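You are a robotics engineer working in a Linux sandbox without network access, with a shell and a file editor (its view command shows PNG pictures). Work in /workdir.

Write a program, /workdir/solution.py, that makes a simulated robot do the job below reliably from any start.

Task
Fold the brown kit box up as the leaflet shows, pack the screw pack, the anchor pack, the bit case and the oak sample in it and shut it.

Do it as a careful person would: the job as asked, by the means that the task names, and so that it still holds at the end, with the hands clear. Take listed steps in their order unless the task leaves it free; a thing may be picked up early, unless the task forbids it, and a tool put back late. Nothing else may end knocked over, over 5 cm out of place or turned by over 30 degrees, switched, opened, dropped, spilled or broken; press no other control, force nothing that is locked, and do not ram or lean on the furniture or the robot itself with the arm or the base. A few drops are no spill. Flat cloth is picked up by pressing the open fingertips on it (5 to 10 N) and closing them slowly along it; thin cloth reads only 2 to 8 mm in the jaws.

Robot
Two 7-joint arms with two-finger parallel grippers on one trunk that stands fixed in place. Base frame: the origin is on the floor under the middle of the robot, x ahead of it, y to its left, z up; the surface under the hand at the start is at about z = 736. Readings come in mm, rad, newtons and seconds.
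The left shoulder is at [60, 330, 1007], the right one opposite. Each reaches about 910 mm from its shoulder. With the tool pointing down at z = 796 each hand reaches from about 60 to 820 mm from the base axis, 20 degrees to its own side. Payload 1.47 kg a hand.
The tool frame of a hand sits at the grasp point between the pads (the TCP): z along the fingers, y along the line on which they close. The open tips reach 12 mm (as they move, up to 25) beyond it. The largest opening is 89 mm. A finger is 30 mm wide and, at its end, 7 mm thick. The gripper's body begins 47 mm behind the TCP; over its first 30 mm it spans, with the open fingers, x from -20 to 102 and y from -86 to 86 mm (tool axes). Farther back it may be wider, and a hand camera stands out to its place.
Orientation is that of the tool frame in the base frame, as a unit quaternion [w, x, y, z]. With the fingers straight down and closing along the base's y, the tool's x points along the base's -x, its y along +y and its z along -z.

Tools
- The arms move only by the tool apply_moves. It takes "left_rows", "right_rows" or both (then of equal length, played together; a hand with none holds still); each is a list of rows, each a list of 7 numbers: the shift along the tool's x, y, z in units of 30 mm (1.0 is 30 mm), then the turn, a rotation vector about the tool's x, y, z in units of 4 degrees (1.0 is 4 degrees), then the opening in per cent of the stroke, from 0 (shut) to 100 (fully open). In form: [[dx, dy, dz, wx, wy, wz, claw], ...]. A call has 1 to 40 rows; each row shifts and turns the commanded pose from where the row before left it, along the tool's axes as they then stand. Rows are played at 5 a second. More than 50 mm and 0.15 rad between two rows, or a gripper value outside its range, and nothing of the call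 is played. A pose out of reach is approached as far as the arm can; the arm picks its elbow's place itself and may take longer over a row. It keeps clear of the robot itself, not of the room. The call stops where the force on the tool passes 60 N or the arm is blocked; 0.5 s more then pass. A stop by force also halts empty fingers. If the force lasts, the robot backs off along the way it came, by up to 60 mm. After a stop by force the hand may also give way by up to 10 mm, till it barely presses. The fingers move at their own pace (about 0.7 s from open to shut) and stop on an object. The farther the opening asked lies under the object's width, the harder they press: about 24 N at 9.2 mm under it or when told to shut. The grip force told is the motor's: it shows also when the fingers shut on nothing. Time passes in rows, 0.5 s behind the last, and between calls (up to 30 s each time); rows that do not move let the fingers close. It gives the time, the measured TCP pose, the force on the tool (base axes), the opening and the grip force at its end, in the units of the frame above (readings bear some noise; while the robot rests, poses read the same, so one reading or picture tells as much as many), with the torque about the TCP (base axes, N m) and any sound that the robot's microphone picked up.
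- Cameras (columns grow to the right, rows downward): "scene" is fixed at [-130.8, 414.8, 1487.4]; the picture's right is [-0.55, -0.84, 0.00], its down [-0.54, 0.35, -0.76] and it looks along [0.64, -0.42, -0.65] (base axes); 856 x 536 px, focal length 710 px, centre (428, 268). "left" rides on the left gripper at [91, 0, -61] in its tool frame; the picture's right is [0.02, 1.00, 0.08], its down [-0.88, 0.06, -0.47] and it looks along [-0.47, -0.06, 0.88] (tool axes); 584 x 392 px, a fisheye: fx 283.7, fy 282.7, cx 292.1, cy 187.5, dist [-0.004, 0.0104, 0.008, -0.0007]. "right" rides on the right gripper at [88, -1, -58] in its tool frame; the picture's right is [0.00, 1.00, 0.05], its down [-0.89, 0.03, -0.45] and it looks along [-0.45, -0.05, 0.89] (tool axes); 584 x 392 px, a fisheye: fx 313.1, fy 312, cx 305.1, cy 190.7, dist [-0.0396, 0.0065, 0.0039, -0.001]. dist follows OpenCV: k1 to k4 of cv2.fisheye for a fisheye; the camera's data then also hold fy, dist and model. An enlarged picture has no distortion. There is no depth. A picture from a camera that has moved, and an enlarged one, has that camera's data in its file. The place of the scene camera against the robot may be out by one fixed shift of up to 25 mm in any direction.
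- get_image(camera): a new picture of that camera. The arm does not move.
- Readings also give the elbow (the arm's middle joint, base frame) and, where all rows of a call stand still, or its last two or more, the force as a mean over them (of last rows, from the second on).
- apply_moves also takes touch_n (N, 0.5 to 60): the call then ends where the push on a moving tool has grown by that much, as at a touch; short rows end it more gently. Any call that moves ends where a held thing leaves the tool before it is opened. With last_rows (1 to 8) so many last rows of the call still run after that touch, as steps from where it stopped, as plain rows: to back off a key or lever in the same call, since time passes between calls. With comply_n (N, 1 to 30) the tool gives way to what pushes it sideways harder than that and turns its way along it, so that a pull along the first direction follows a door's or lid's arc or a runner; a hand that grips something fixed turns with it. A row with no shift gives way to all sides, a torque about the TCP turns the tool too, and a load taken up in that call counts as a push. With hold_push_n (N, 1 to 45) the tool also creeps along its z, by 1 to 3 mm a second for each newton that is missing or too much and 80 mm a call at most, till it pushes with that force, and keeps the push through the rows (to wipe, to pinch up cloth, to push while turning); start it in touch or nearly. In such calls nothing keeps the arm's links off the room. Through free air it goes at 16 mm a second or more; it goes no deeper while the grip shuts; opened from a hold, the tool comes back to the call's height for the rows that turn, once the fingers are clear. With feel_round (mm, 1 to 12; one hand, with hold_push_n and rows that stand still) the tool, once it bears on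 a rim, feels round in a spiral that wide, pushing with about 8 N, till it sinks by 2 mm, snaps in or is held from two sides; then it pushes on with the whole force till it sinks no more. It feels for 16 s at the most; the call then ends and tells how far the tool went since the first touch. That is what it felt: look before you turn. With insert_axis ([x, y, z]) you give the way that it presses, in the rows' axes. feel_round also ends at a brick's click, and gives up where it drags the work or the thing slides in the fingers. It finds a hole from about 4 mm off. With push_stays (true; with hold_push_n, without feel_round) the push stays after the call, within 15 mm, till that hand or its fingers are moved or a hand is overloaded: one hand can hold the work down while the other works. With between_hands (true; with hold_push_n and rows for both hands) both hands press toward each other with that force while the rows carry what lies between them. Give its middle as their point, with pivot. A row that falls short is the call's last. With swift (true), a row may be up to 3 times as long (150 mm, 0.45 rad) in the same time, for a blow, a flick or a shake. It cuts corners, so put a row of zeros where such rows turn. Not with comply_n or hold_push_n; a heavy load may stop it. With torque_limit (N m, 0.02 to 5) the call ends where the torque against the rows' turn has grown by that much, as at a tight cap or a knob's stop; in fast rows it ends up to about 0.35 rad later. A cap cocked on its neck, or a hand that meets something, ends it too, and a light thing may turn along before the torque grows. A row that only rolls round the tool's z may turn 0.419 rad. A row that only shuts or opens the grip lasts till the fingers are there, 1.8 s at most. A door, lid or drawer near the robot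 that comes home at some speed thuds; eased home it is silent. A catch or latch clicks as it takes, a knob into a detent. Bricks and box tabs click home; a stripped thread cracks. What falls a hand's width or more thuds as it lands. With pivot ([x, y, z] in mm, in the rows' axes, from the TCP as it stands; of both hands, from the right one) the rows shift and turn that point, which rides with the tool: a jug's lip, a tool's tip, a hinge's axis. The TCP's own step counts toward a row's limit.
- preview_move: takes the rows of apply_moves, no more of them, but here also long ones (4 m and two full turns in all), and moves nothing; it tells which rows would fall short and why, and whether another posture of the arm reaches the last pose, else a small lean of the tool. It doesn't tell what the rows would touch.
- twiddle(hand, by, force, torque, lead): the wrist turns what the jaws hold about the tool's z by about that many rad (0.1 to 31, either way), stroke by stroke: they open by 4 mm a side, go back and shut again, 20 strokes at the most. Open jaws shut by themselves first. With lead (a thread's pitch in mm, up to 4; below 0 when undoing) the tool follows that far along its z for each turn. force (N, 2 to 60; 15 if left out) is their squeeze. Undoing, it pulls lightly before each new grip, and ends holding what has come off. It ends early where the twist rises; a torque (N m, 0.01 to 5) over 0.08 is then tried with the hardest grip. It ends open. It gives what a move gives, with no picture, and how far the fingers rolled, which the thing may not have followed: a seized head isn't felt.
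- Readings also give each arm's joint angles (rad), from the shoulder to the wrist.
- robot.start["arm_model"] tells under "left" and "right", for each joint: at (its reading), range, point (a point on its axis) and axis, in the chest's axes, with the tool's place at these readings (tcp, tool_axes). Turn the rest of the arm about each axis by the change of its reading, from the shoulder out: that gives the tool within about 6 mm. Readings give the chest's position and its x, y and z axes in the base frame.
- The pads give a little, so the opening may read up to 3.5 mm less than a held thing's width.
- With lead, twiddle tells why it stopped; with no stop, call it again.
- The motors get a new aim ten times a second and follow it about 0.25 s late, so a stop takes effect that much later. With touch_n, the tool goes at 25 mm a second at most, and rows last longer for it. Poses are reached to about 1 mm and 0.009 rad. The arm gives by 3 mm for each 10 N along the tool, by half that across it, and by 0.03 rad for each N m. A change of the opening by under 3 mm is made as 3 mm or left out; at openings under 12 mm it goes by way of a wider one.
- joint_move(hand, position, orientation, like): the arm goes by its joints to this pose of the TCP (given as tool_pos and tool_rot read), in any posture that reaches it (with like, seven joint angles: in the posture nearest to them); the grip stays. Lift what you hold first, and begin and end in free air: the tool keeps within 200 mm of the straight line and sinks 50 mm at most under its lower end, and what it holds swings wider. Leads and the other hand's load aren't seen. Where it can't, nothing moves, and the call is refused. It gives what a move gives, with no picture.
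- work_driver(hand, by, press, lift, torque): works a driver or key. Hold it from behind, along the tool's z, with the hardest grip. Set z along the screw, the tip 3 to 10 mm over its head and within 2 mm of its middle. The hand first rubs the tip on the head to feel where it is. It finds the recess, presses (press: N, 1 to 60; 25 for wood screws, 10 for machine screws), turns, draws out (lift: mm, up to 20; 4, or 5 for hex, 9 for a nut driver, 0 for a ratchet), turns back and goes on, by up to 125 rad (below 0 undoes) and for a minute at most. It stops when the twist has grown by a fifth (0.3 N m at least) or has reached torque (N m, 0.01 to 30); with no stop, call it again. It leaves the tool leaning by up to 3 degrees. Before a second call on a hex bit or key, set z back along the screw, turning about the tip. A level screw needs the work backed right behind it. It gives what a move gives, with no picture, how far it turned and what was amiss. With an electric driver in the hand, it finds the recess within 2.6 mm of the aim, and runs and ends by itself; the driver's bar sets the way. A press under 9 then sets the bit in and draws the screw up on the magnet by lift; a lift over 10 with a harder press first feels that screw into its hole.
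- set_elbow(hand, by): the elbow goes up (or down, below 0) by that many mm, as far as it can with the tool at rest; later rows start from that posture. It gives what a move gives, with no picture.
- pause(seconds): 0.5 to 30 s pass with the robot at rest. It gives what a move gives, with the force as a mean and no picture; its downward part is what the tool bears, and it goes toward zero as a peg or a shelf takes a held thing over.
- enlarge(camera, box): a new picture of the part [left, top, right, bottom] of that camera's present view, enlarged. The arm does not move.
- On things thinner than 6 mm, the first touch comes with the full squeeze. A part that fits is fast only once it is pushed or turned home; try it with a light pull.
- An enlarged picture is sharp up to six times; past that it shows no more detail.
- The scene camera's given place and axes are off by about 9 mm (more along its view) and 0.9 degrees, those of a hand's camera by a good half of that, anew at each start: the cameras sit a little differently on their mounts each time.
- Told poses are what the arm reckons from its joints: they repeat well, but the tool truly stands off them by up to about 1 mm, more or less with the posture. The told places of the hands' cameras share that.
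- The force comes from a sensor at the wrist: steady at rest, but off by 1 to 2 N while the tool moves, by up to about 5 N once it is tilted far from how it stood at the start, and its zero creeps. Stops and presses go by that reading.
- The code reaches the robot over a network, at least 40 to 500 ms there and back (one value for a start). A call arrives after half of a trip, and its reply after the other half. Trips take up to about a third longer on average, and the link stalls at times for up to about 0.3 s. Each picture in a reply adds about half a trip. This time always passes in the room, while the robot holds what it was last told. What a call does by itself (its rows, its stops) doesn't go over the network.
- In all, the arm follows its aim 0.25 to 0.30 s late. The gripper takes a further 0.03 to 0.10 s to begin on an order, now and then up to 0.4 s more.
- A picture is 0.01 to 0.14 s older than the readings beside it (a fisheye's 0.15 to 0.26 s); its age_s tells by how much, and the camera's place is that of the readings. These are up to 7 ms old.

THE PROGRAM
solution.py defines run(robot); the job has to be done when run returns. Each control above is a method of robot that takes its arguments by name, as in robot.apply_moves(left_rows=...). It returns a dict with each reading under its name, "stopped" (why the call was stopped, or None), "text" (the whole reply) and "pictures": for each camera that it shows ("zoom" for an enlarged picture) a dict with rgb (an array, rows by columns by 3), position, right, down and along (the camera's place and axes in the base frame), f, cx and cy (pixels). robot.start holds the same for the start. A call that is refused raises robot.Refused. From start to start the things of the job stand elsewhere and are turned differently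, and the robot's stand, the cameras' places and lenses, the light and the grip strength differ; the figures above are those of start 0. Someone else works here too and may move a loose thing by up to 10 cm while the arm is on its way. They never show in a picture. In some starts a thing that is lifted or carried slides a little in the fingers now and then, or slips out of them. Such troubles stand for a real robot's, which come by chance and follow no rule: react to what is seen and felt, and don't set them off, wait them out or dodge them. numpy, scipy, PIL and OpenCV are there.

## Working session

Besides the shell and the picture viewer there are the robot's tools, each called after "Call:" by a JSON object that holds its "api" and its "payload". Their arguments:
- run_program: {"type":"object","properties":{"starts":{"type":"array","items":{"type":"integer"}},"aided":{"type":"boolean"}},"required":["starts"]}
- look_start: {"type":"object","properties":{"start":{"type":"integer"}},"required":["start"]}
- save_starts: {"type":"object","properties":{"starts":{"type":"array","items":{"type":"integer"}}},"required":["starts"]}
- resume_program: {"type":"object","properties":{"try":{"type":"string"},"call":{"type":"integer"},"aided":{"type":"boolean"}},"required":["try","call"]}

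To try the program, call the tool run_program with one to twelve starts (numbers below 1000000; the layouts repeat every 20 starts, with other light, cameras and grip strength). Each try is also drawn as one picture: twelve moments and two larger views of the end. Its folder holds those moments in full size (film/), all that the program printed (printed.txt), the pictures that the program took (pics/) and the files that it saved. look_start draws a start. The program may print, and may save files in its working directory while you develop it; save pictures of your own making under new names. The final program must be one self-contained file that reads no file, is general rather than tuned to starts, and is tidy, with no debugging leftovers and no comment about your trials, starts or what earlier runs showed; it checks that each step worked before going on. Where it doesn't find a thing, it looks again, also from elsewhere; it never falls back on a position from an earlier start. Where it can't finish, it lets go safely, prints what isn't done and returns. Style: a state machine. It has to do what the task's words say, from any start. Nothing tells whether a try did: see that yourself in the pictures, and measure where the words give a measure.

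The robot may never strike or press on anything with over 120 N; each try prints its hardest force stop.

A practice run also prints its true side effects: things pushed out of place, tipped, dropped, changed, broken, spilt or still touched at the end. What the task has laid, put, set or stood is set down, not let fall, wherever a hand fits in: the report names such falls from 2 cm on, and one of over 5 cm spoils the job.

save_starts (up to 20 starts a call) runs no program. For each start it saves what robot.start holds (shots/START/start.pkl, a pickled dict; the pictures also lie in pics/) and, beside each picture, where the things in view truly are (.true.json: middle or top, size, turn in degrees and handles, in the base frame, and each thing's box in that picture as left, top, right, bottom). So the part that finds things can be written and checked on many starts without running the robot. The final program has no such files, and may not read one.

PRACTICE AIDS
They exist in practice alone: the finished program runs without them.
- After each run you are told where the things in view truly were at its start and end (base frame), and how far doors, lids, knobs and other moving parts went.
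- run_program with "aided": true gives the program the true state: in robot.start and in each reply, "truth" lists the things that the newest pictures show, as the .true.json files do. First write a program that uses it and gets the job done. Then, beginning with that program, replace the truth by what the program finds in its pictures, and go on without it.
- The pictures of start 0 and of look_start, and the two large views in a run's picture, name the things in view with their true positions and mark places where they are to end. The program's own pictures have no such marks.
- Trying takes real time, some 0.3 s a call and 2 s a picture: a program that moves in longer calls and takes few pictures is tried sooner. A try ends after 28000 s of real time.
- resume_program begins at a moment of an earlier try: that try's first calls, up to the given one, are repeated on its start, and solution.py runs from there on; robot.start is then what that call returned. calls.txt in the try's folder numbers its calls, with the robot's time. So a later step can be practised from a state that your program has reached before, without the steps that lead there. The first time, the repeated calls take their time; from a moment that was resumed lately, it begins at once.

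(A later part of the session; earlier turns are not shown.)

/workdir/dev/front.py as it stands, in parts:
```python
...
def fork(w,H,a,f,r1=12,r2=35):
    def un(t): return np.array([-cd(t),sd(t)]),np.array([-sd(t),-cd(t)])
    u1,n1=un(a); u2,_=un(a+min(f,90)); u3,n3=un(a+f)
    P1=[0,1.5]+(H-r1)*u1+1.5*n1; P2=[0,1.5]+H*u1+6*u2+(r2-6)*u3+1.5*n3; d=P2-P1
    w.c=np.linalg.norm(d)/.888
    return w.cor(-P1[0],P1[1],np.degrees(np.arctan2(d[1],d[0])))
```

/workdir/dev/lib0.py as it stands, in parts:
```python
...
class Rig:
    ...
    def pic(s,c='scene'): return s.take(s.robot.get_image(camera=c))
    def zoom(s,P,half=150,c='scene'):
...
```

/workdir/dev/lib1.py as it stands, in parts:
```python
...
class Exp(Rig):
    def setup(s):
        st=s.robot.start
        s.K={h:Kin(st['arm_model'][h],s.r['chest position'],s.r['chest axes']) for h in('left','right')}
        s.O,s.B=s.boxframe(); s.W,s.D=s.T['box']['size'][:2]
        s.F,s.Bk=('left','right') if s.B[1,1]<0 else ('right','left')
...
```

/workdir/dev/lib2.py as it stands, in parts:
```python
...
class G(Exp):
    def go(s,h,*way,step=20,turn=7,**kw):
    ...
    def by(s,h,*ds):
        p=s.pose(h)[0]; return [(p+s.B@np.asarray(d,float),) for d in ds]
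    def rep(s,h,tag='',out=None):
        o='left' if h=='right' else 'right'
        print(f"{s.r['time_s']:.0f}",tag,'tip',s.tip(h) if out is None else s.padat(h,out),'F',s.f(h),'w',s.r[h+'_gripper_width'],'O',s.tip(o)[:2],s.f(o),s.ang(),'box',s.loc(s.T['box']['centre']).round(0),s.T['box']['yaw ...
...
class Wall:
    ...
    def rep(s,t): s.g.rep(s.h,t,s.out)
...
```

Call:
{"api": "resume_program", "payload": {"try": "032_start148", "call": 66, "aided": true}}

```text
start 148: the program ran to its end; ended at 169 s after 17 calls; force stops 0; side effects: kit box is still touched; kit box front is still touched; kit box inner is still touched; picture: runs/033_start148/film.png
truly, at the start (base frame, mm): brown kit box middle [464.0, 28.0, 741.0], turned 180.0 degrees; screw pack middle [437.0, 307.0, 749.0], turned 26.0 degrees; brown kit box inside top [464.0, 26.0, 743.0], turned 180.0 degrees; anchor pack middle [544.0, -363.0, 750.0], turned -73.0 degrees; bit case middle [624.0, -342.0, 749.0], turned 81.0 degrees; oak sample middle [663.0, 338.0, 749.0], turned -96.0 degrees; brown kit box left lid wing middle [585.0, -173.0, 741.0], turned to 0.0 degrees (shut 90.0, open 0.0); leaflet middle [829.0, -150.0, 873.0], turned -97.0 degrees; brown kit box left back ear middle [595.0, -73.0, 741.0], turned to 0.0 degrees (shut 90.0, open 0.0); brown kit box lid flap middle [463.0, -261.0, 741.0], turned to 0.0 degrees (shut 90.0, open 0.0); brown kit box lid middle [463.0, -170.0, 741.0], turned to 0.0 degrees (shut 90.0, open 0.0); brown kit box inner wall middle [464.0, 184.0, 741.0], turned to -0.0 degrees (shut 90.0, open 0.0); brown kit box wall top middle [464.0, 157.0, 741.0], turned to -0.0 degrees (shut 90.0, open 0.0); brown kit box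 front wall middle [464.0, 129.0, 741.0], turned to -0.0 degrees (shut 90.0, open 0.0); brown kit box right front ear middle [332.0, 132.0, 741.0], turned to -0.0 degrees (shut 90.0, open 0.0); brown kit box back wall middle [463.0, -74.0, 741.0], turned to -0.0 degrees (shut 90.0, open 0.0)
truly, at the end (base frame, mm): brown kit box middle [481.0, 32.0, 741.0], turned -179.0 degrees; screw pack middle [437.0, 307.0, 749.0], turned 26.0 degrees; brown kit box inside top [481.0, 30.0, 743.0], turned -179.0 degrees; anchor pack middle [544.0, -363.0, 750.0], turned -73.0 degrees; bit case middle [624.0, -342.0, 749.0], turned 81.0 degrees; oak sample middle [663.0, 338.0, 749.0], turned -96.0 degrees; brown kit box wall top middle [480.0, 105.0, 791.0], turned to 87.4 degrees (shut 90.0, open 0.0); brown kit box inner wall middle [480.0, 78.0, 790.0], turned to 5.4 degrees (shut 90.0, open 0.0); brown kit box front wall middle [480.0, 109.0, 766.0], turned to 89.8 degrees (shut 90.0, open 0.0); brown kit box back wall middle [483.0, -69.0, 742.0], turned to 0.0 degrees (shut 90.0, open 0.0); brown kit box left back ear middle [562.0, -40.0, 766.0], turned to 89.3 degrees (shut 90.0, open 0.0); brown kit box right back ear middle [402.0, -43.0, 766.0], turned to 89.9 degrees (shut 90.0, open 0.0); brown kit box right front ear middle [403.0, 104.0, 766.0], turned to 90.2 degrees (shut 90.0, open 0.0); brown kit box left front ear middle [557.0, 106.0, 766.0], turned to 90.0 degrees (shut 90.0, open 0.0); brown kit box left side middle [588.0, 34.0, 766.0], turned to 89.1 degrees (shut 90.0, open 0.0); brown kit box right side middle [373.0, 30.0, 766.0], turned to 89.1 degrees (shut 90.0, open 0.0)
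truly, parts that move: brown kit box left lid wing turns from 90 (shut) to 0 (open) degrees: 0 at the start, 0 to 0 on the way, 0 at the end; brown kit box left back ear turns from 90 (shut) to 0 (open) degrees: 0 at the start, 0 to 158.1 on the way, 89.3 at the end; brown kit box lid flap turns from 90 (shut) to 0 (open) degrees: 0 at the start, 0 to 0 on the way, 0 at the end; brown kit box lid turns from 90 (shut) to 0 (open) degrees: 0 at the start, -0.1 to 0 on the way, -0 at the end; brown kit box inner wall turns from 90 (shut) to 0 (open) degrees: -0 at the start, -1 to 14.2 on the way, 5.4 at the end; brown kit box wall top turns from 90 (shut) to 0 (open) degrees: -0 at the start, -0 to 106.1 on the way, 87.4 at the end; brown kit box front wall turns from 90 (shut) to 0 (open) degrees: -0 at the start, -0 to 90.3 on the way, 89.8 at the end; brown kit box right front ear turns from 90 (shut) to 0 (open) degrees: -0 at the start, -0 to 118.1 on the way, 90.2 at the end
```

```bash
cd /workdir && dev/show 4 480
```

```text
/workdir/runs/033_start148
148 up tip [ -0.1 -108.7 21.1] F [ 1.2 -7.7 0. ] w 89.3 fw=37 iw=1 lbe=89 lfe=63 ls=71 rbe=90 rfe=63 rs=70 wt=54 box [0. 1. 1.] -179.0 0
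149 up tip [ -0. -99.8 29.2] F [-0.6 -5.6 -1.2] w 88.7 fw=50 iw=1 lbe=89 lfe=70 ls=67 rbe=90 rfe=70 wt=54 box [0. 1. 2.] -179.0 0
150 up tip [ -0.3 -92.6 34.3] F [-0.9 -4.5 -1.5] w 88.7 fw=63 iw=1 lbe=89 lfe=77 ls=67 rbe=90 rfe=77 rs=67 wt=54 box [0. 1. 2.] -179.0 0
151 up tip [ -0.3 -85.5 37.6] F [-0.7 -5.2 -1.8] w 88.7 fw=75 iw=1 lbe=89 lfe=86 ls=67 rbe=90 rfe=87 rs=67 wt=53 box [0. 1. 2.] -179.0 0
153 (80, 62) tip [ 0.1 -81.4 40.1] F [-1.3 -2.7 1.3] w 43.5 fw=82 iw=1 lbe=89 lfe=97 ls=69 rbe=90 rfe=97 rs=68 wt=54 box [0. 1. 1.] -179.0 0
 REM ['stopped in row 5 (left hand): the held thing left the tool; the commanded pose is now the measured one']
156 (80, 75) tip [ 0.2 -83.6 39.2] F [ 0.8 -1.6 3.3] w 41.2 fw=80 iw=3 lbe=89 lfe=100 ls=74 rbe=90 rfe=101 rs=73 wt=69 box [0. 0. 1.] -179.0 0
157 (80, 85) tip [ -0.2 -84.8 39.6] F [ 0.1 -0.9 5.3] w 41.2 fw=81 iw=4 lbe=89 lfe=104 ls=77 rbe=90 rfe=105 rs=77 wt=75 box [-1. 0. 1.] -179.0 0
159 (80, 92) tip [ 0.2 -84. 39. ] F [ 0.2 -0. 6.7] w 39.1 fw=80 iw=6 lbe=89 lfe=105 ls=83 rbe=90 rfe=106 rs=82 wt=82 box [-1. 0. 1.] -179.0 0
160 (80, 97) tip [ -0.1 -84.5 37. ] F [ 1.5 -0.3 6.9] w 39.1 fw=80 iw=6 lbe=89 lfe=103 ls=87 rbe=90 rfe=104 rs=86 wt=88 box [-1. 0. 1.] -179.0 0
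162 (70, 102) tip [ -0.2 -91.5 35.9] F [ 0.4 -0.3 5.7] w 36.8 fw=68 iw=7 lbe=89 lfe=88 ls=88 rbe=90 rfe=89 rs=88 wt=94 box [-1. 0. 1.] -179.0 0
163 (80, 97) tip [ 0.1 -85.4 37.6] F [-0. -2. 4.] w 37.1 fw=77 iw=6 lbe=89 lfe=92 ls=88 rbe=90 rfe=94 rs=88 wt=92 box [-1. 0. 1.] -179.0 0
164 (86, 92) tip [ -0.2 -80.8 38.3] F [-1. -3.1 2.8] w 37.1 fw=84 iw=6 lbe=89 lfe=90 ls=88 rbe=90 rfe=90 rs=88 wt=88 box [-1. 0. 1.] -179.0 0
166 (90, 88) tip [ -0. -78.4 38.2] F [-0.6 -3.4 1. ] w 38.9 fw=88 iw=5 lbe=89 lfe=92 ls=88 rbe=90 rfe=92 rs=88 wt=85 box [-1. 0. 1.] -179.0 0
167 (90, 92) tip [ 0.2 -76.9 38.4] F [-1.7 -3. -0.2] w 38.3 fw=90 iw=5 lbe=89 lfe=92 ls=89 rbe=90 rfe=92 rs=89 wt=86 box [-1. 0. 1.] -179.0 0
168 (90, 97) tip [ 0.3 -77.8 40.1] F [ 1.4 -1.1 0.9] w 38.0 fw=90 iw=5 lbe=89 lfe=90 ls=89 rbe=90 rfe=90 rs=89 wt=87 box [-1. 0. 1.] -179.0 0
83 168.5 s apply_moves
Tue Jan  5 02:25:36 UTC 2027
```

```bash
cd /workdir; cat > dev/e7.py <<'EOF'
def run(robot):
    g=G(robot); g.pic(); g.setup(); F,B=g.F,g.Bk; W,D=g.W,g.D
    H=49.5; h=F
    w=Wall(g,h,(0,-g.D/2),(0,-1),H+3,(-1,0),100,40)
    for a,f,r1 in ((90,110,13),(90,125,19),(90,140,25),(90,150,30),(90,160,32),(90,170,33),(90,180,33)):
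        g.go(h,fork(w,H,a,f,r1,38),step=6,turn=4); w.rep(f'{a,f} {g.r[h+"_gripper_force"]}')
        if f in(150,170,180): g.pic(B)
        if np.linalg.norm(g.f(h))>30: g.pic(B); return
    g.go(h,(None,None,5)); w.rep('pinch'); g.pic(B)
    g.go(h,fork(w,H,88,150,33)); g.go(h,*g.by(h,[0,-5,0],[0,-5,80])); w.rep('end'); g.pic(B); g.pic(F); g.zoom(g.w([0,-60,0]),150)
EOF
dev/x dev/front.py dev/e7.py
```

```text
(no output)
```

Call:
{"api": "resume_program", "payload": {"try": "033_start148", "call": 83, "aided": true}}

```text
start 148: the program ran to its end; ended at 186 s after 21 calls; force stops 0; side effects: kit box is still touched; picture: runs/034_start148/film.png
truly, at the start (base frame, mm): brown kit box middle [464.0, 28.0, 741.0], turned 180.0 degrees; screw pack middle [437.0, 307.0, 749.0], turned 26.0 degrees; brown kit box inside top [464.0, 26.0, 743.0], turned 180.0 degrees; anchor pack middle [544.0, -363.0, 750.0], turned -73.0 degrees; bit case middle [624.0, -342.0, 749.0], turned 81.0 degrees; oak sample middle [663.0, 338.0, 749.0], turned -96.0 degrees; brown kit box left lid wing middle [585.0, -173.0, 741.0], turned to 0.0 degrees (shut 90.0, open 0.0); leaflet middle [829.0, -150.0, 873.0], turned -97.0 degrees; brown kit box left back ear middle [595.0, -73.0, 741.0], turned to 0.0 degrees (shut 90.0, open 0.0); brown kit box lid flap middle [463.0, -261.0, 741.0], turned to 0.0 degrees (shut 90.0, open 0.0); brown kit box lid middle [463.0, -170.0, 741.0], turned to 0.0 degrees (shut 90.0, open 0.0); brown kit box inner wall middle [464.0, 184.0, 741.0], turned to -0.0 degrees (shut 90.0, open 0.0); brown kit box wall top middle [464.0, 157.0, 741.0], turned to -0.0 degrees (shut 90.0, open 0.0); brown kit box front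 wall middle [464.0, 129.0, 741.0], turned to -0.0 degrees (shut 90.0, open 0.0); brown kit box right front ear middle [332.0, 132.0, 741.0], turned to -0.0 degrees (shut 90.0, open 0.0); brown kit box back wall middle [463.0, -74.0, 741.0], turned to -0.0 degrees (shut 90.0, open 0.0)
truly, at the end (base frame, mm): brown kit box middle [480.0, 36.0, 741.0], turned -179.0 degrees; screw pack middle [437.0, 307.0, 749.0], turned 26.0 degrees; brown kit box inside top [480.0, 34.0, 743.0], turned -179.0 degrees; anchor pack middle [544.0, -363.0, 750.0], turned -73.0 degrees; bit case middle [624.0, -342.0, 749.0], turned 81.0 degrees; oak sample middle [663.0, 338.0, 749.0], turned -96.0 degrees; brown kit box back wall middle [482.0, -65.0, 742.0], turned to 0.1 degrees (shut 90.0, open 0.0); brown kit box inner wall middle [478.0, 122.0, 800.0], turned to 35.9 degrees (shut 90.0, open 0.0); brown kit box left back ear middle [568.0, -36.0, 771.0], turned to 89.3 degrees (shut 90.0, open 0.0); brown kit box wall top middle [478.0, 143.0, 782.0], turned to 57.4 degrees (shut 90.0, open 0.0); brown kit box right back ear middle [395.0, -39.0, 772.0], turned to 89.9 degrees (shut 90.0, open 0.0); brown kit box front wall middle [478.0, 128.0, 760.0], turned to 50.1 degrees (shut 90.0, open 0.0); brown kit box left front ear middle [562.0, 118.0, 772.0], turned to 76.8 degrees (shut 90.0, open 0.0); brown kit box right front ear middle [395.0, 115.0, 772.0], turned to 76.7 degrees (shut 90.0, open 0.0); brown kit box left side middle [593.0, 38.0, 765.0], turned to 77.0 degrees (shut 90.0, open 0.0); brown kit box right side middle [367.0, 34.0, 765.0], turned to 76.8 degrees (shut 90.0, open 0.0)
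truly, parts that move: brown kit box left lid wing turns from 90 (shut) to 0 (open) degrees: 0 at the start, 0 to 0 on the way, 0 at the end; brown kit box left back ear turns from 90 (shut) to 0 (open) degrees: 0 at the start, 0 to 89.4 on the way, 89.3 at the end; brown kit box lid flap turns from 90 (shut) to 0 (open) degrees: 0 at the start, 0 to 0 on the way, 0 at the end; brown kit box lid turns from 90 (shut) to 0 (open) degrees: 0 at the start, 0 to 0 on the way, -0 at the end; brown kit box inner wall turns from 90 (shut) to 0 (open) degrees: -0 at the start, -0 to 64.8 on the way, 35.9 at the end; brown kit box wall top turns from 90 (shut) to 0 (open) degrees: -0 at the start, -0 to 98.7 on the way, 57.4 at the end; brown kit box front wall turns from 90 (shut) to 0 (open) degrees: -0 at the start, -0 to 90.5 on the way, 50.1 at the end; brown kit box right front ear turns from 90 (shut) to 0 (open) degrees: -0 at the start, -0 to 105.5 on the way, 76.7 at the end
```

```bash
cd /workdir && dev/show 4 480
```

```text
/workdir/runs/034_start148
170 (90, 110) 1.1 tip [ 0.1 -77.8 39.2] F [ 2.8 -1.8 3.3] w 38.0 fw=90 iw=8 lbe=89 lfe=90 ls=90 rbe=90 rfe=90 rs=90 wt=96 box [0. 0. 1.] -179.0 0
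 REM ['stopped in row 2 (left hand): the held thing left the tool; the commanded pose is now the measured one']
173 (90, 125) 2.7 tip [ -0.8 -77.8 35.8] F [ 3.7 -3.6 10.3] w 35.1 fw=90 iw=15 lbe=89 lfe=90 ls=90 rbe=90 rfe=90 rs=90 wt=98 box [0. 0. 1.] -179.0 0
174 (90, 140) 2.9 tip [ -1.7 -78.3 27.3] F [ 2.3 -2.8 11.3] w 30.4 fw=90 iw=35 lbe=89 lfe=90 ls=90 rbe=90 rfe=90 rs=90 wt=99 box [0. 0. 1.] -179.0 0
175 (90, 150) 3.7 tip [ -1.9 -77.7 21.9] F [-0. -1.4 11.1] w 25.5 fw=90 iw=47 lbe=89 lfe=90 ls=90 rbe=90 rfe=90 rs=90 wt=98 box [0. 0. 1.] -179.0 0
176 (90, 160) 3.9 tip [ 1.2 -79. 15.4] F [-1.3 0.1 5.5] w 21.5 fw=89 iw=61 lbe=89 lfe=90 ls=90 rbe=90 rfe=90 rs=90 wt=97 box [-0. -1. 1.] -179.0 0
178 (90, 170) 17.3 tip [ 1.3 -79. 15.4] F [-2.3 3.3 0.4] w 21.2 fw=89 iw=63 lbe=89 lfe=90 ls=90 rbe=90 rfe=90 rs=90 wt=97 box [-0. -1. 1.] -179.0 0
180 (90, 180) 27.2 tip [ 1.4 -82.4 15.5] F [-1.5 7.1 -1.7] w 21.2 fw=89 iw=64 lbe=89 lfe=90 ls=90 rbe=90 rfe=90 rs=90 wt=96 box [-0. -4. 2.] -179.0 0
181 pinch tip [ 1.5 -82.4 15.7] F [-1.1 6.8 -1.7] w 20.9 fw=89 iw=65 lbe=89 lfe=90 ls=90 rbe=90 rfe=90 rs=90 wt=95 box [ 1. -4. 1.] -179.0 0
 REM ['stopped in row 3 (left hand): the held thing left the tool; the commanded pose is now the measured one']
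185 end tip [ 1.1 -87.2 97.2] F [-0.3 -0.2 -0.2] w 24.4 fw=50 iw=36 lbe=89 lfe=77 ls=77 rbe=90 rfe=77 rs=77 wt=57 box [ 1. -4. 1.] -179.0 0
104 185.9 s enlarge
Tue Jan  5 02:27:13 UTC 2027
```

View /workdir/dev/v.png

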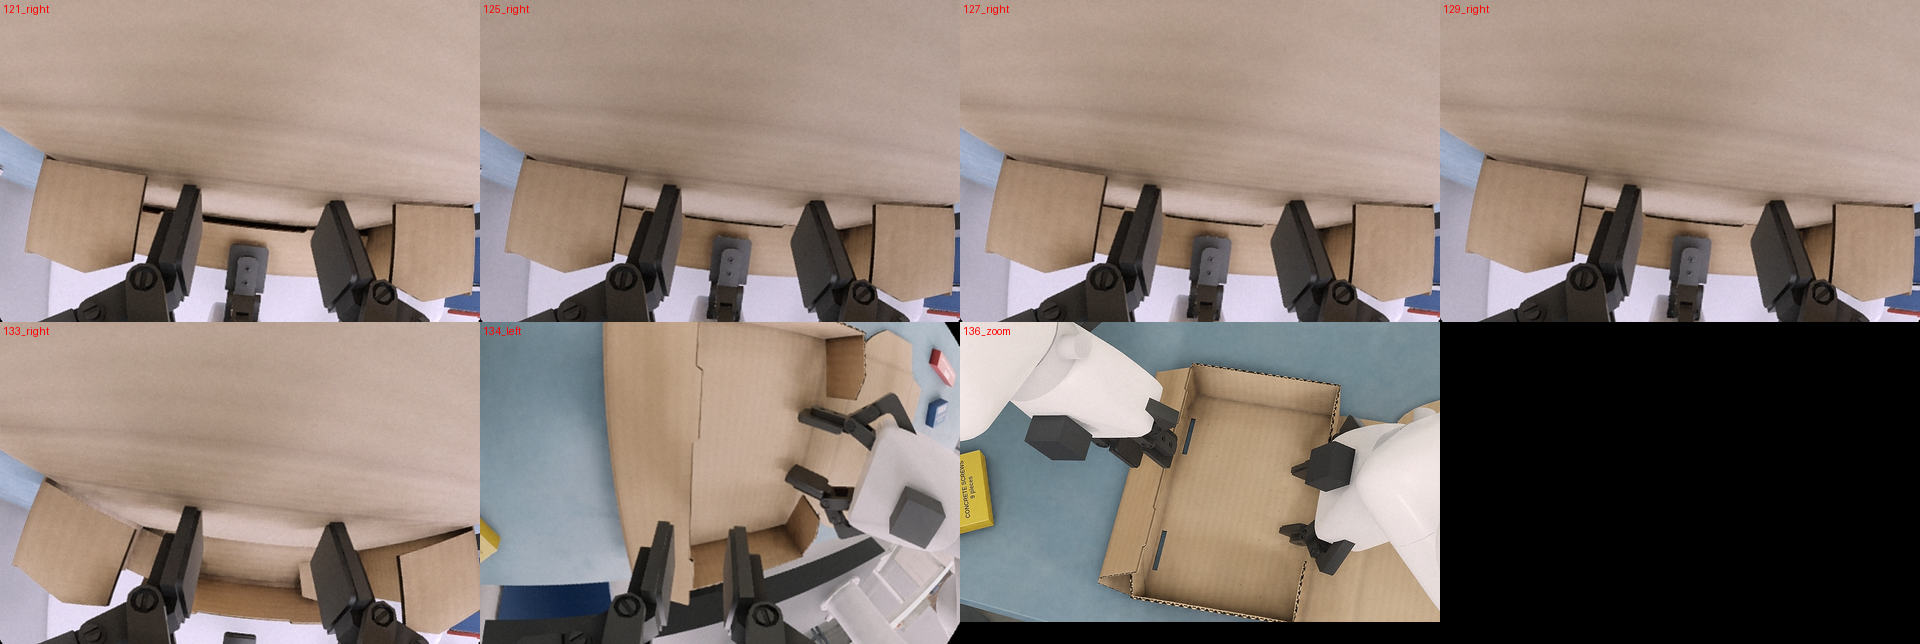

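```bash
cd /workdir && ls && ls dev && cat dev/x dev/show dev/last
```

```text
__pycache__
dev
pics
runs
shots
solution.py
start0
cam.py
e1.py
e2.py
e3.py
e4.py
e5.py
e6.py
e7.py
fold.py
front.py
geo.py
kin.py
last
lib0.py
lib1.py
lib2.py
m0.png
m12.png
m16.png
m4.png
m8.png
mk
mont.py
show
v.png
x
#!/bin/bash
cd /workdir; dev/mk dev/lib0.py dev/kin.py dev/lib1.py dev/lib2.py "$@"
#!/bin/bash
cd /workdir; d=$(dev/last); echo $d; sed -E 's/ O \[[^]]*\] \[[^]]*\]//; s/ +/ /g' $d/log.txt | cut -c1-260; tail -1 $d/calls.txt; date
python3 dev/mont.py dev/v.png ${1:-2} ${2:-600} $(ls $d/pics/*.png | grep -v scene) 2>/dev/null
#!/bin/bash
ls -d /workdir/runs/* | tail -${1:-1} | head -1
```

```bash
cd /workdir && cat dev/lib0.py dev/kin.py dev/lib1.py
```

```text
import numpy as np, time
from scipy.spatial.transform import Rotation as Rot, Slerp
np.set_printoptions(precision=1, suppress=True, linewidth=200)
Z=np.array([0,0,1.])
def unit(v):
    v=np.asarray(v,float); return v/np.linalg.norm(v)
def qmat(q): return Rot.from_quat([q[1],q[2],q[3],q[0]]).as_matrix()
def rot(axis,deg): return Rot.from_rotvec(unit(axis)*np.radians(deg)).as_matrix()
def frame(z,x):
    z=unit(z); x=np.asarray(x,float); x=unit(x-z*(x@z)); return np.c_[x,np.cross(z,x),z]
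class Rig:
    def __init__(s,robot):
        s.robot=robot; s.T={}; s.r={}; s.take(robot.start)
        if 'left_tool_pos' not in s.r: s.take(robot.pause(seconds=0.5))
        s.cmd={h:s.pose(h) for h in ('left','right')}
        s.claw={h:min(100,max(0,s.r[h+'_gripper_width']/0.888)) for h in ('left','right')}
        for h in s.claw:
            if s.claw[h]<2: s.claw[h]=0
    def take(s,r):
        s.r.update({k:v for k,v in r.items()}); s.last=r
        for t in r.get('truth') or []: s.T[t['name'].replace('brown kit box','').strip() or 'box']=t
        return r
    def pose(s,h): return np.array(s.r[h+'_tool_pos'],float),qmat(s.r[h+'_tool_rot'])
    def force(s,h): return np.array(s.r[h+'_force'])
    def sync(s,h): s.cmd[h]=s.pose(h)
    def rows(s,h,way,step=20,turn=7):
        p,R=s.cmd[h]; c=s.claw[h]; out=[]
        for w in way:
            p1=np.asarray(w[0],float) if w[0] is not None else p; R1=w[1] if len(w)>1 and w[1] is not None else R; c1=w[2] if len(w)>2 and w[2] is not None else c
            st=w[3] if len(w)>3 else step
            rv=Rot.from_matrix(R.T@R1).as_rotvec()
            n=max(1,int(np.ceil(max(np.linalg.norm(p1-p)/st,np.degrees(np.linalg.norm(rv))/turn)-1e-6)))
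            for i in range(n):
                Ri=R@Rot.from_rotvec(rv*i/n).as_matrix()
                out.append([*(Ri.T@(p1-p)/n/30),*(np.degrees(rv)/n/4),float(c+(c1-c)*(i+1)/n)])
            p,R,c=p1,R1,c1
        return [[float(x) for x in r] for r in out],(p,R),c
    def go(s,h,*way,step=20,turn=7,**kw):
        rows,end,c=s.rows(h,way,step,turn); short=False
        for i in range(0,len(rows),40):
            r=s.take(s.robot.apply_moves(**{h+'_rows':rows[i:i+40]},**kw))
            rem=[l for l in r['text'].split('\n') if not l.startswith(('time_s','left_','right_','chest','left joints allow','right joints allow')) and 'as was asked' not in l]
            if rem: print('  REM',rem); short=True
            if r['stopped']: break
        s.claw[h]=c
        if r['stopped']:
            (print('  stopped',h,r['stopped']) if 'as was asked' not in r['stopped'] else None); s.sync(h)
        else:
            s.cmd[h]=end
            d=np.linalg.norm(end[0]-s.pose(h)[0])
            if 'hold_push_n' in kw: s.sync(h)
            elif d>2+0.7*np.linalg.norm(s.force(h)): print('  OFF',h,end[0]-s.pose(h)[0],s.r[h+'_joint angles']); s.sync(h)
        return r
    def jm(s,h,p,R,like=None):
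        q=Rot.from_matrix(R).as_quat()
        kw={} if like is None else {'like':[float(x) for x in like]}
        r=s.take(s.robot.joint_move(hand=h,position=[float(x) for x in p],orientation=[float(q[3]),*map(float,q[:3])],**kw)); s.sync(h); return r
    def pic(s,c='scene'): return s.take(s.robot.get_image(camera=c))
    def zoom(s,P,half=150,c='scene'):
        k=s.robot.start['pictures'].get('scene') if c=='scene' and 'scene' in s.robot.start.get('pictures',{}) else s.pic(c)['pictures'][c]
        if c=='scene': s.robot.start.setdefault('pictures',{})['scene']=k
        d=np.asarray(P)-k['position']; x,y,z=d@k['right'],d@k['down'],d@k['along']
        if 'dist' in k:
            r=np.hypot(x,y); th=np.arctan2(r,z); u,v=k['cx']+k['f']*th*x/r,k['cy']+k['f']*th*y/r
        else: u,v=k['cx']+k['f']*x/z,k['cy']+k['f']*y/z
        a=k['f']*half/np.linalg.norm(d); Hh,Ww=k['rgb'].shape[:2]
        return s.take(s.robot.enlarge(camera=c,box=[int(max(0,u-a*1.5)),int(max(0,v-a)),int(min(Ww,u+a*1.5)),int(min(Hh,v+a))]))
    def boxframe(s):
        b=s.T['box']; ax=[t for n,t in s.T.items() if n in('front wall','back wall')]
        R=rot(Z,b['yaw']); return np.array([*b['centre'][:2],b['foot_top_z'][0]]),R
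    def ang(s,*names):
        now={t['name'].replace('brown kit box','').strip():t['now'] for t in s.last.get('truth') or [] if 'now' in t}
        return ' '.join(f"{''.join(w[0] for w in n.split()) if n!='lid' else n}={a:.0f}" for n,a in sorted(now.items()) if (n in names if names else abs(a)>0.5))
class Kin:
    def __init__(s,m,chest_p,chest_R):
        s.q0=np.array(m['at']); s.lim=np.array(m['range']); C=np.array(chest_R).T; c=np.array(chest_p)
        s.P=np.array(m['point'])@C.T+c; s.A=np.array([unit(a) for a in m['axis']])@C.T
        s.tcp=C@np.array(m['tcp'])+c; s.R0=C@np.array(m['tool_axes']).T
    def fk(s,q):
        R=np.eye(3); t=np.zeros(3); P=np.zeros((7,3)); A=np.zeros((7,3))
        Rs=Rot.from_rotvec(s.A*(np.asarray(q)-s.q0)[:,None]).as_matrix()
        for i in range(7):
            P[i]=R@s.P[i]+t; A[i]=R@s.A[i]
            t=t+R@(s.P[i]-Rs[i]@s.P[i]); R=R@Rs[i]
        return R@s.tcp+t,R@s.R0,P,A
    def ik(s,p,R,q,it=60):
        q=np.array(q,float)
        for _ in range(it):
            pp,RR,P,A=s.fk(q)
            e=np.r_[(p-pp)/300,Rot.from_matrix(R@RR.T).as_rotvec()]
            if np.abs(e).max()<1e-3: break
            J=np.r_[np.cross(A,pp-P).T/300,A.T]
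            d=J.T@np.linalg.solve(J@J.T+1e-3*np.eye(6),e)
            q=q+d*min(1,0.4/np.abs(d).max())
        return q,np.abs(e).max()
    def natural(s,p,R):
        w=np.asarray(p)-R[:,2]*250-s.P[0]; sg=s.A[0][2]
        q=np.array([sg*np.arctan2(w[1],w[0]),0.2,0,1.5,0,1.2,0])
        _,RR,_,A=s.fk(q); x=R[:,0]
        q[6]=np.arctan2(np.cross(RR[:,0],x)@A[6],RR[:,0]@x)
        q,e=s.ik(p,R,q); q[6]=(q[6]+np.pi)%(2*np.pi)-np.pi
        return q,e
TIP=24.3
_log=open('log.txt','w')
def print(*a):
    _log.write(' '.join(str(x) for x in a)+'\n'); _log.flush()
class Exp(Rig):
    def setup(s):
        st=s.robot.start
        s.K={h:Kin(st['arm_model'][h],s.r['chest position'],s.r['chest axes']) for h in('left','right')}
        s.O,s.B=s.boxframe(); s.W,s.D=s.T['box']['size'][:2]
        s.F,s.Bk=('left','right') if s.B[1,1]<0 else ('right','left')
    def w(s,p): return s.O+s.B@np.asarray(p,float)
    def loc(s,P): return s.B.T@(np.asarray(P)-s.O)
    def tp(s,p,R,c=None,*a):
        R=s.B@R; return (s.w(p)-R[:,2]*TIP,R,c,*a)
    def tip(s,h,cmd=False):
        p,R=s.cmd[h] if cmd else s.pose(h); return s.loc(p+R[:,2]*TIP)
    def f(s,h): return s.B.T@s.force(h)
    def jump(s,h,p,R):
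        P,R,_=s.tp(p,R); q,e=s.K[h].natural(P,R); r=s.jm(h,P,R,q); print('jump',h,q.round(2).tolist(),r[h+'_joint angles'],r['stopped'],r['time_s']); return r
    def rep(s,h,tag=''):
        o='left' if h=='right' else 'right'
        print(tag,'tip',s.tip(h),'F',s.f(h),'O',s.tip(o)[:2],s.f(o),s.ang(),'box',s.loc(s.T['box']['centre']).round(0),s.T['box']['yaw'],s.T['box']['tilt'])
def ori(cam,lean=(0,0)):
    l=np.array([*lean,0.],float); a=np.linalg.norm(l)
    R=frame(-Z,[*cam,0])
    return R if a<1e-6 else rot(np.cross(Z,l),a)@R
def both(g,wl,wr,step=20,turn=7,**kw):
    (a,ea,ca),(b,eb,cb)=g.rows('left',wl,step,turn),g.rows('right',wr,step,turn)
    n=max(len(a),len(b)); a+=[[0]*6+[ca]]*(n-len(a)); b+=[[0]*6+[cb]]*(n-len(b))
    r=g.take(g.robot.apply_moves(left_rows=a,right_rows=b,**kw)); g.cmd={'left':ea,'right':eb}; g.claw={'left':ca,'right':cb}
    rem=[l for l in r['text'].split('\n') if not l.startswith(('time_s','left_','right_','chest','left joints allow','right joints allow')) and 'as was asked' not in l]
    if rem: print('  REM',rem); g.sync('left'); g.sync('right')
    return r
def hold(g,h,p,R,c,n=20):
    g.go(h,g.tp([*p,70],R,c),g.tp([*p,12],R,c),step=40); g.go(h,g.tp([*p,-20],R),step=4,touch_n=3)
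    g.go(h,*[(None,)]*6,hold_push_n=n,push_stays=True,insert_axis=(g.cmd[h][1].T@-Z).tolist()); g.rep(h,'hold')
sd=lambda a:np.sin(np.radians(a)); cd=lambda a:np.cos(np.radians(a))
def hold(g,h,p,R,c,n=20):
    g.go(h,g.tp([*p,70],R,c),g.tp([*p,12],R,c),step=40); g.go(h,g.tp([*p,-20],R),step=4,touch_n=3)
    p0=g.pose(h)[0]; kw=dict(hold_push_n=n,push_stays=True,insert_axis=(g.cmd[h][1].T@-Z).tolist())
    g.go(h,*[(None,)]*6,**kw); g.rep(h,'hold')
    d=(p0-g.pose(h)[0]+0.4*g.force(h))*[1,1,0]
    g.go(h,(g.cmd[h][0]+d,),*[(None,)]*2,**kw); g.rep(h,'hold2')
def axis(g,h,v): return (g.cmd[h][1].T@g.B@unit(v)).tolist()
def reach(w):
    # fingertip beyond TCP at opening w
    return 25.3-0.00266*(w-19)**2
def pad(g,p,R,c,out):
    # p: tip edge of the pad of the finger on the side `out`
    w=c*0.888; R=g.B@R; y=R[:,1]*np.sign(R[:,1]@g.B@np.asarray(out,float)); return (g.w(p)-y*w/2-R[:,2]*reach(w),R,c)
```

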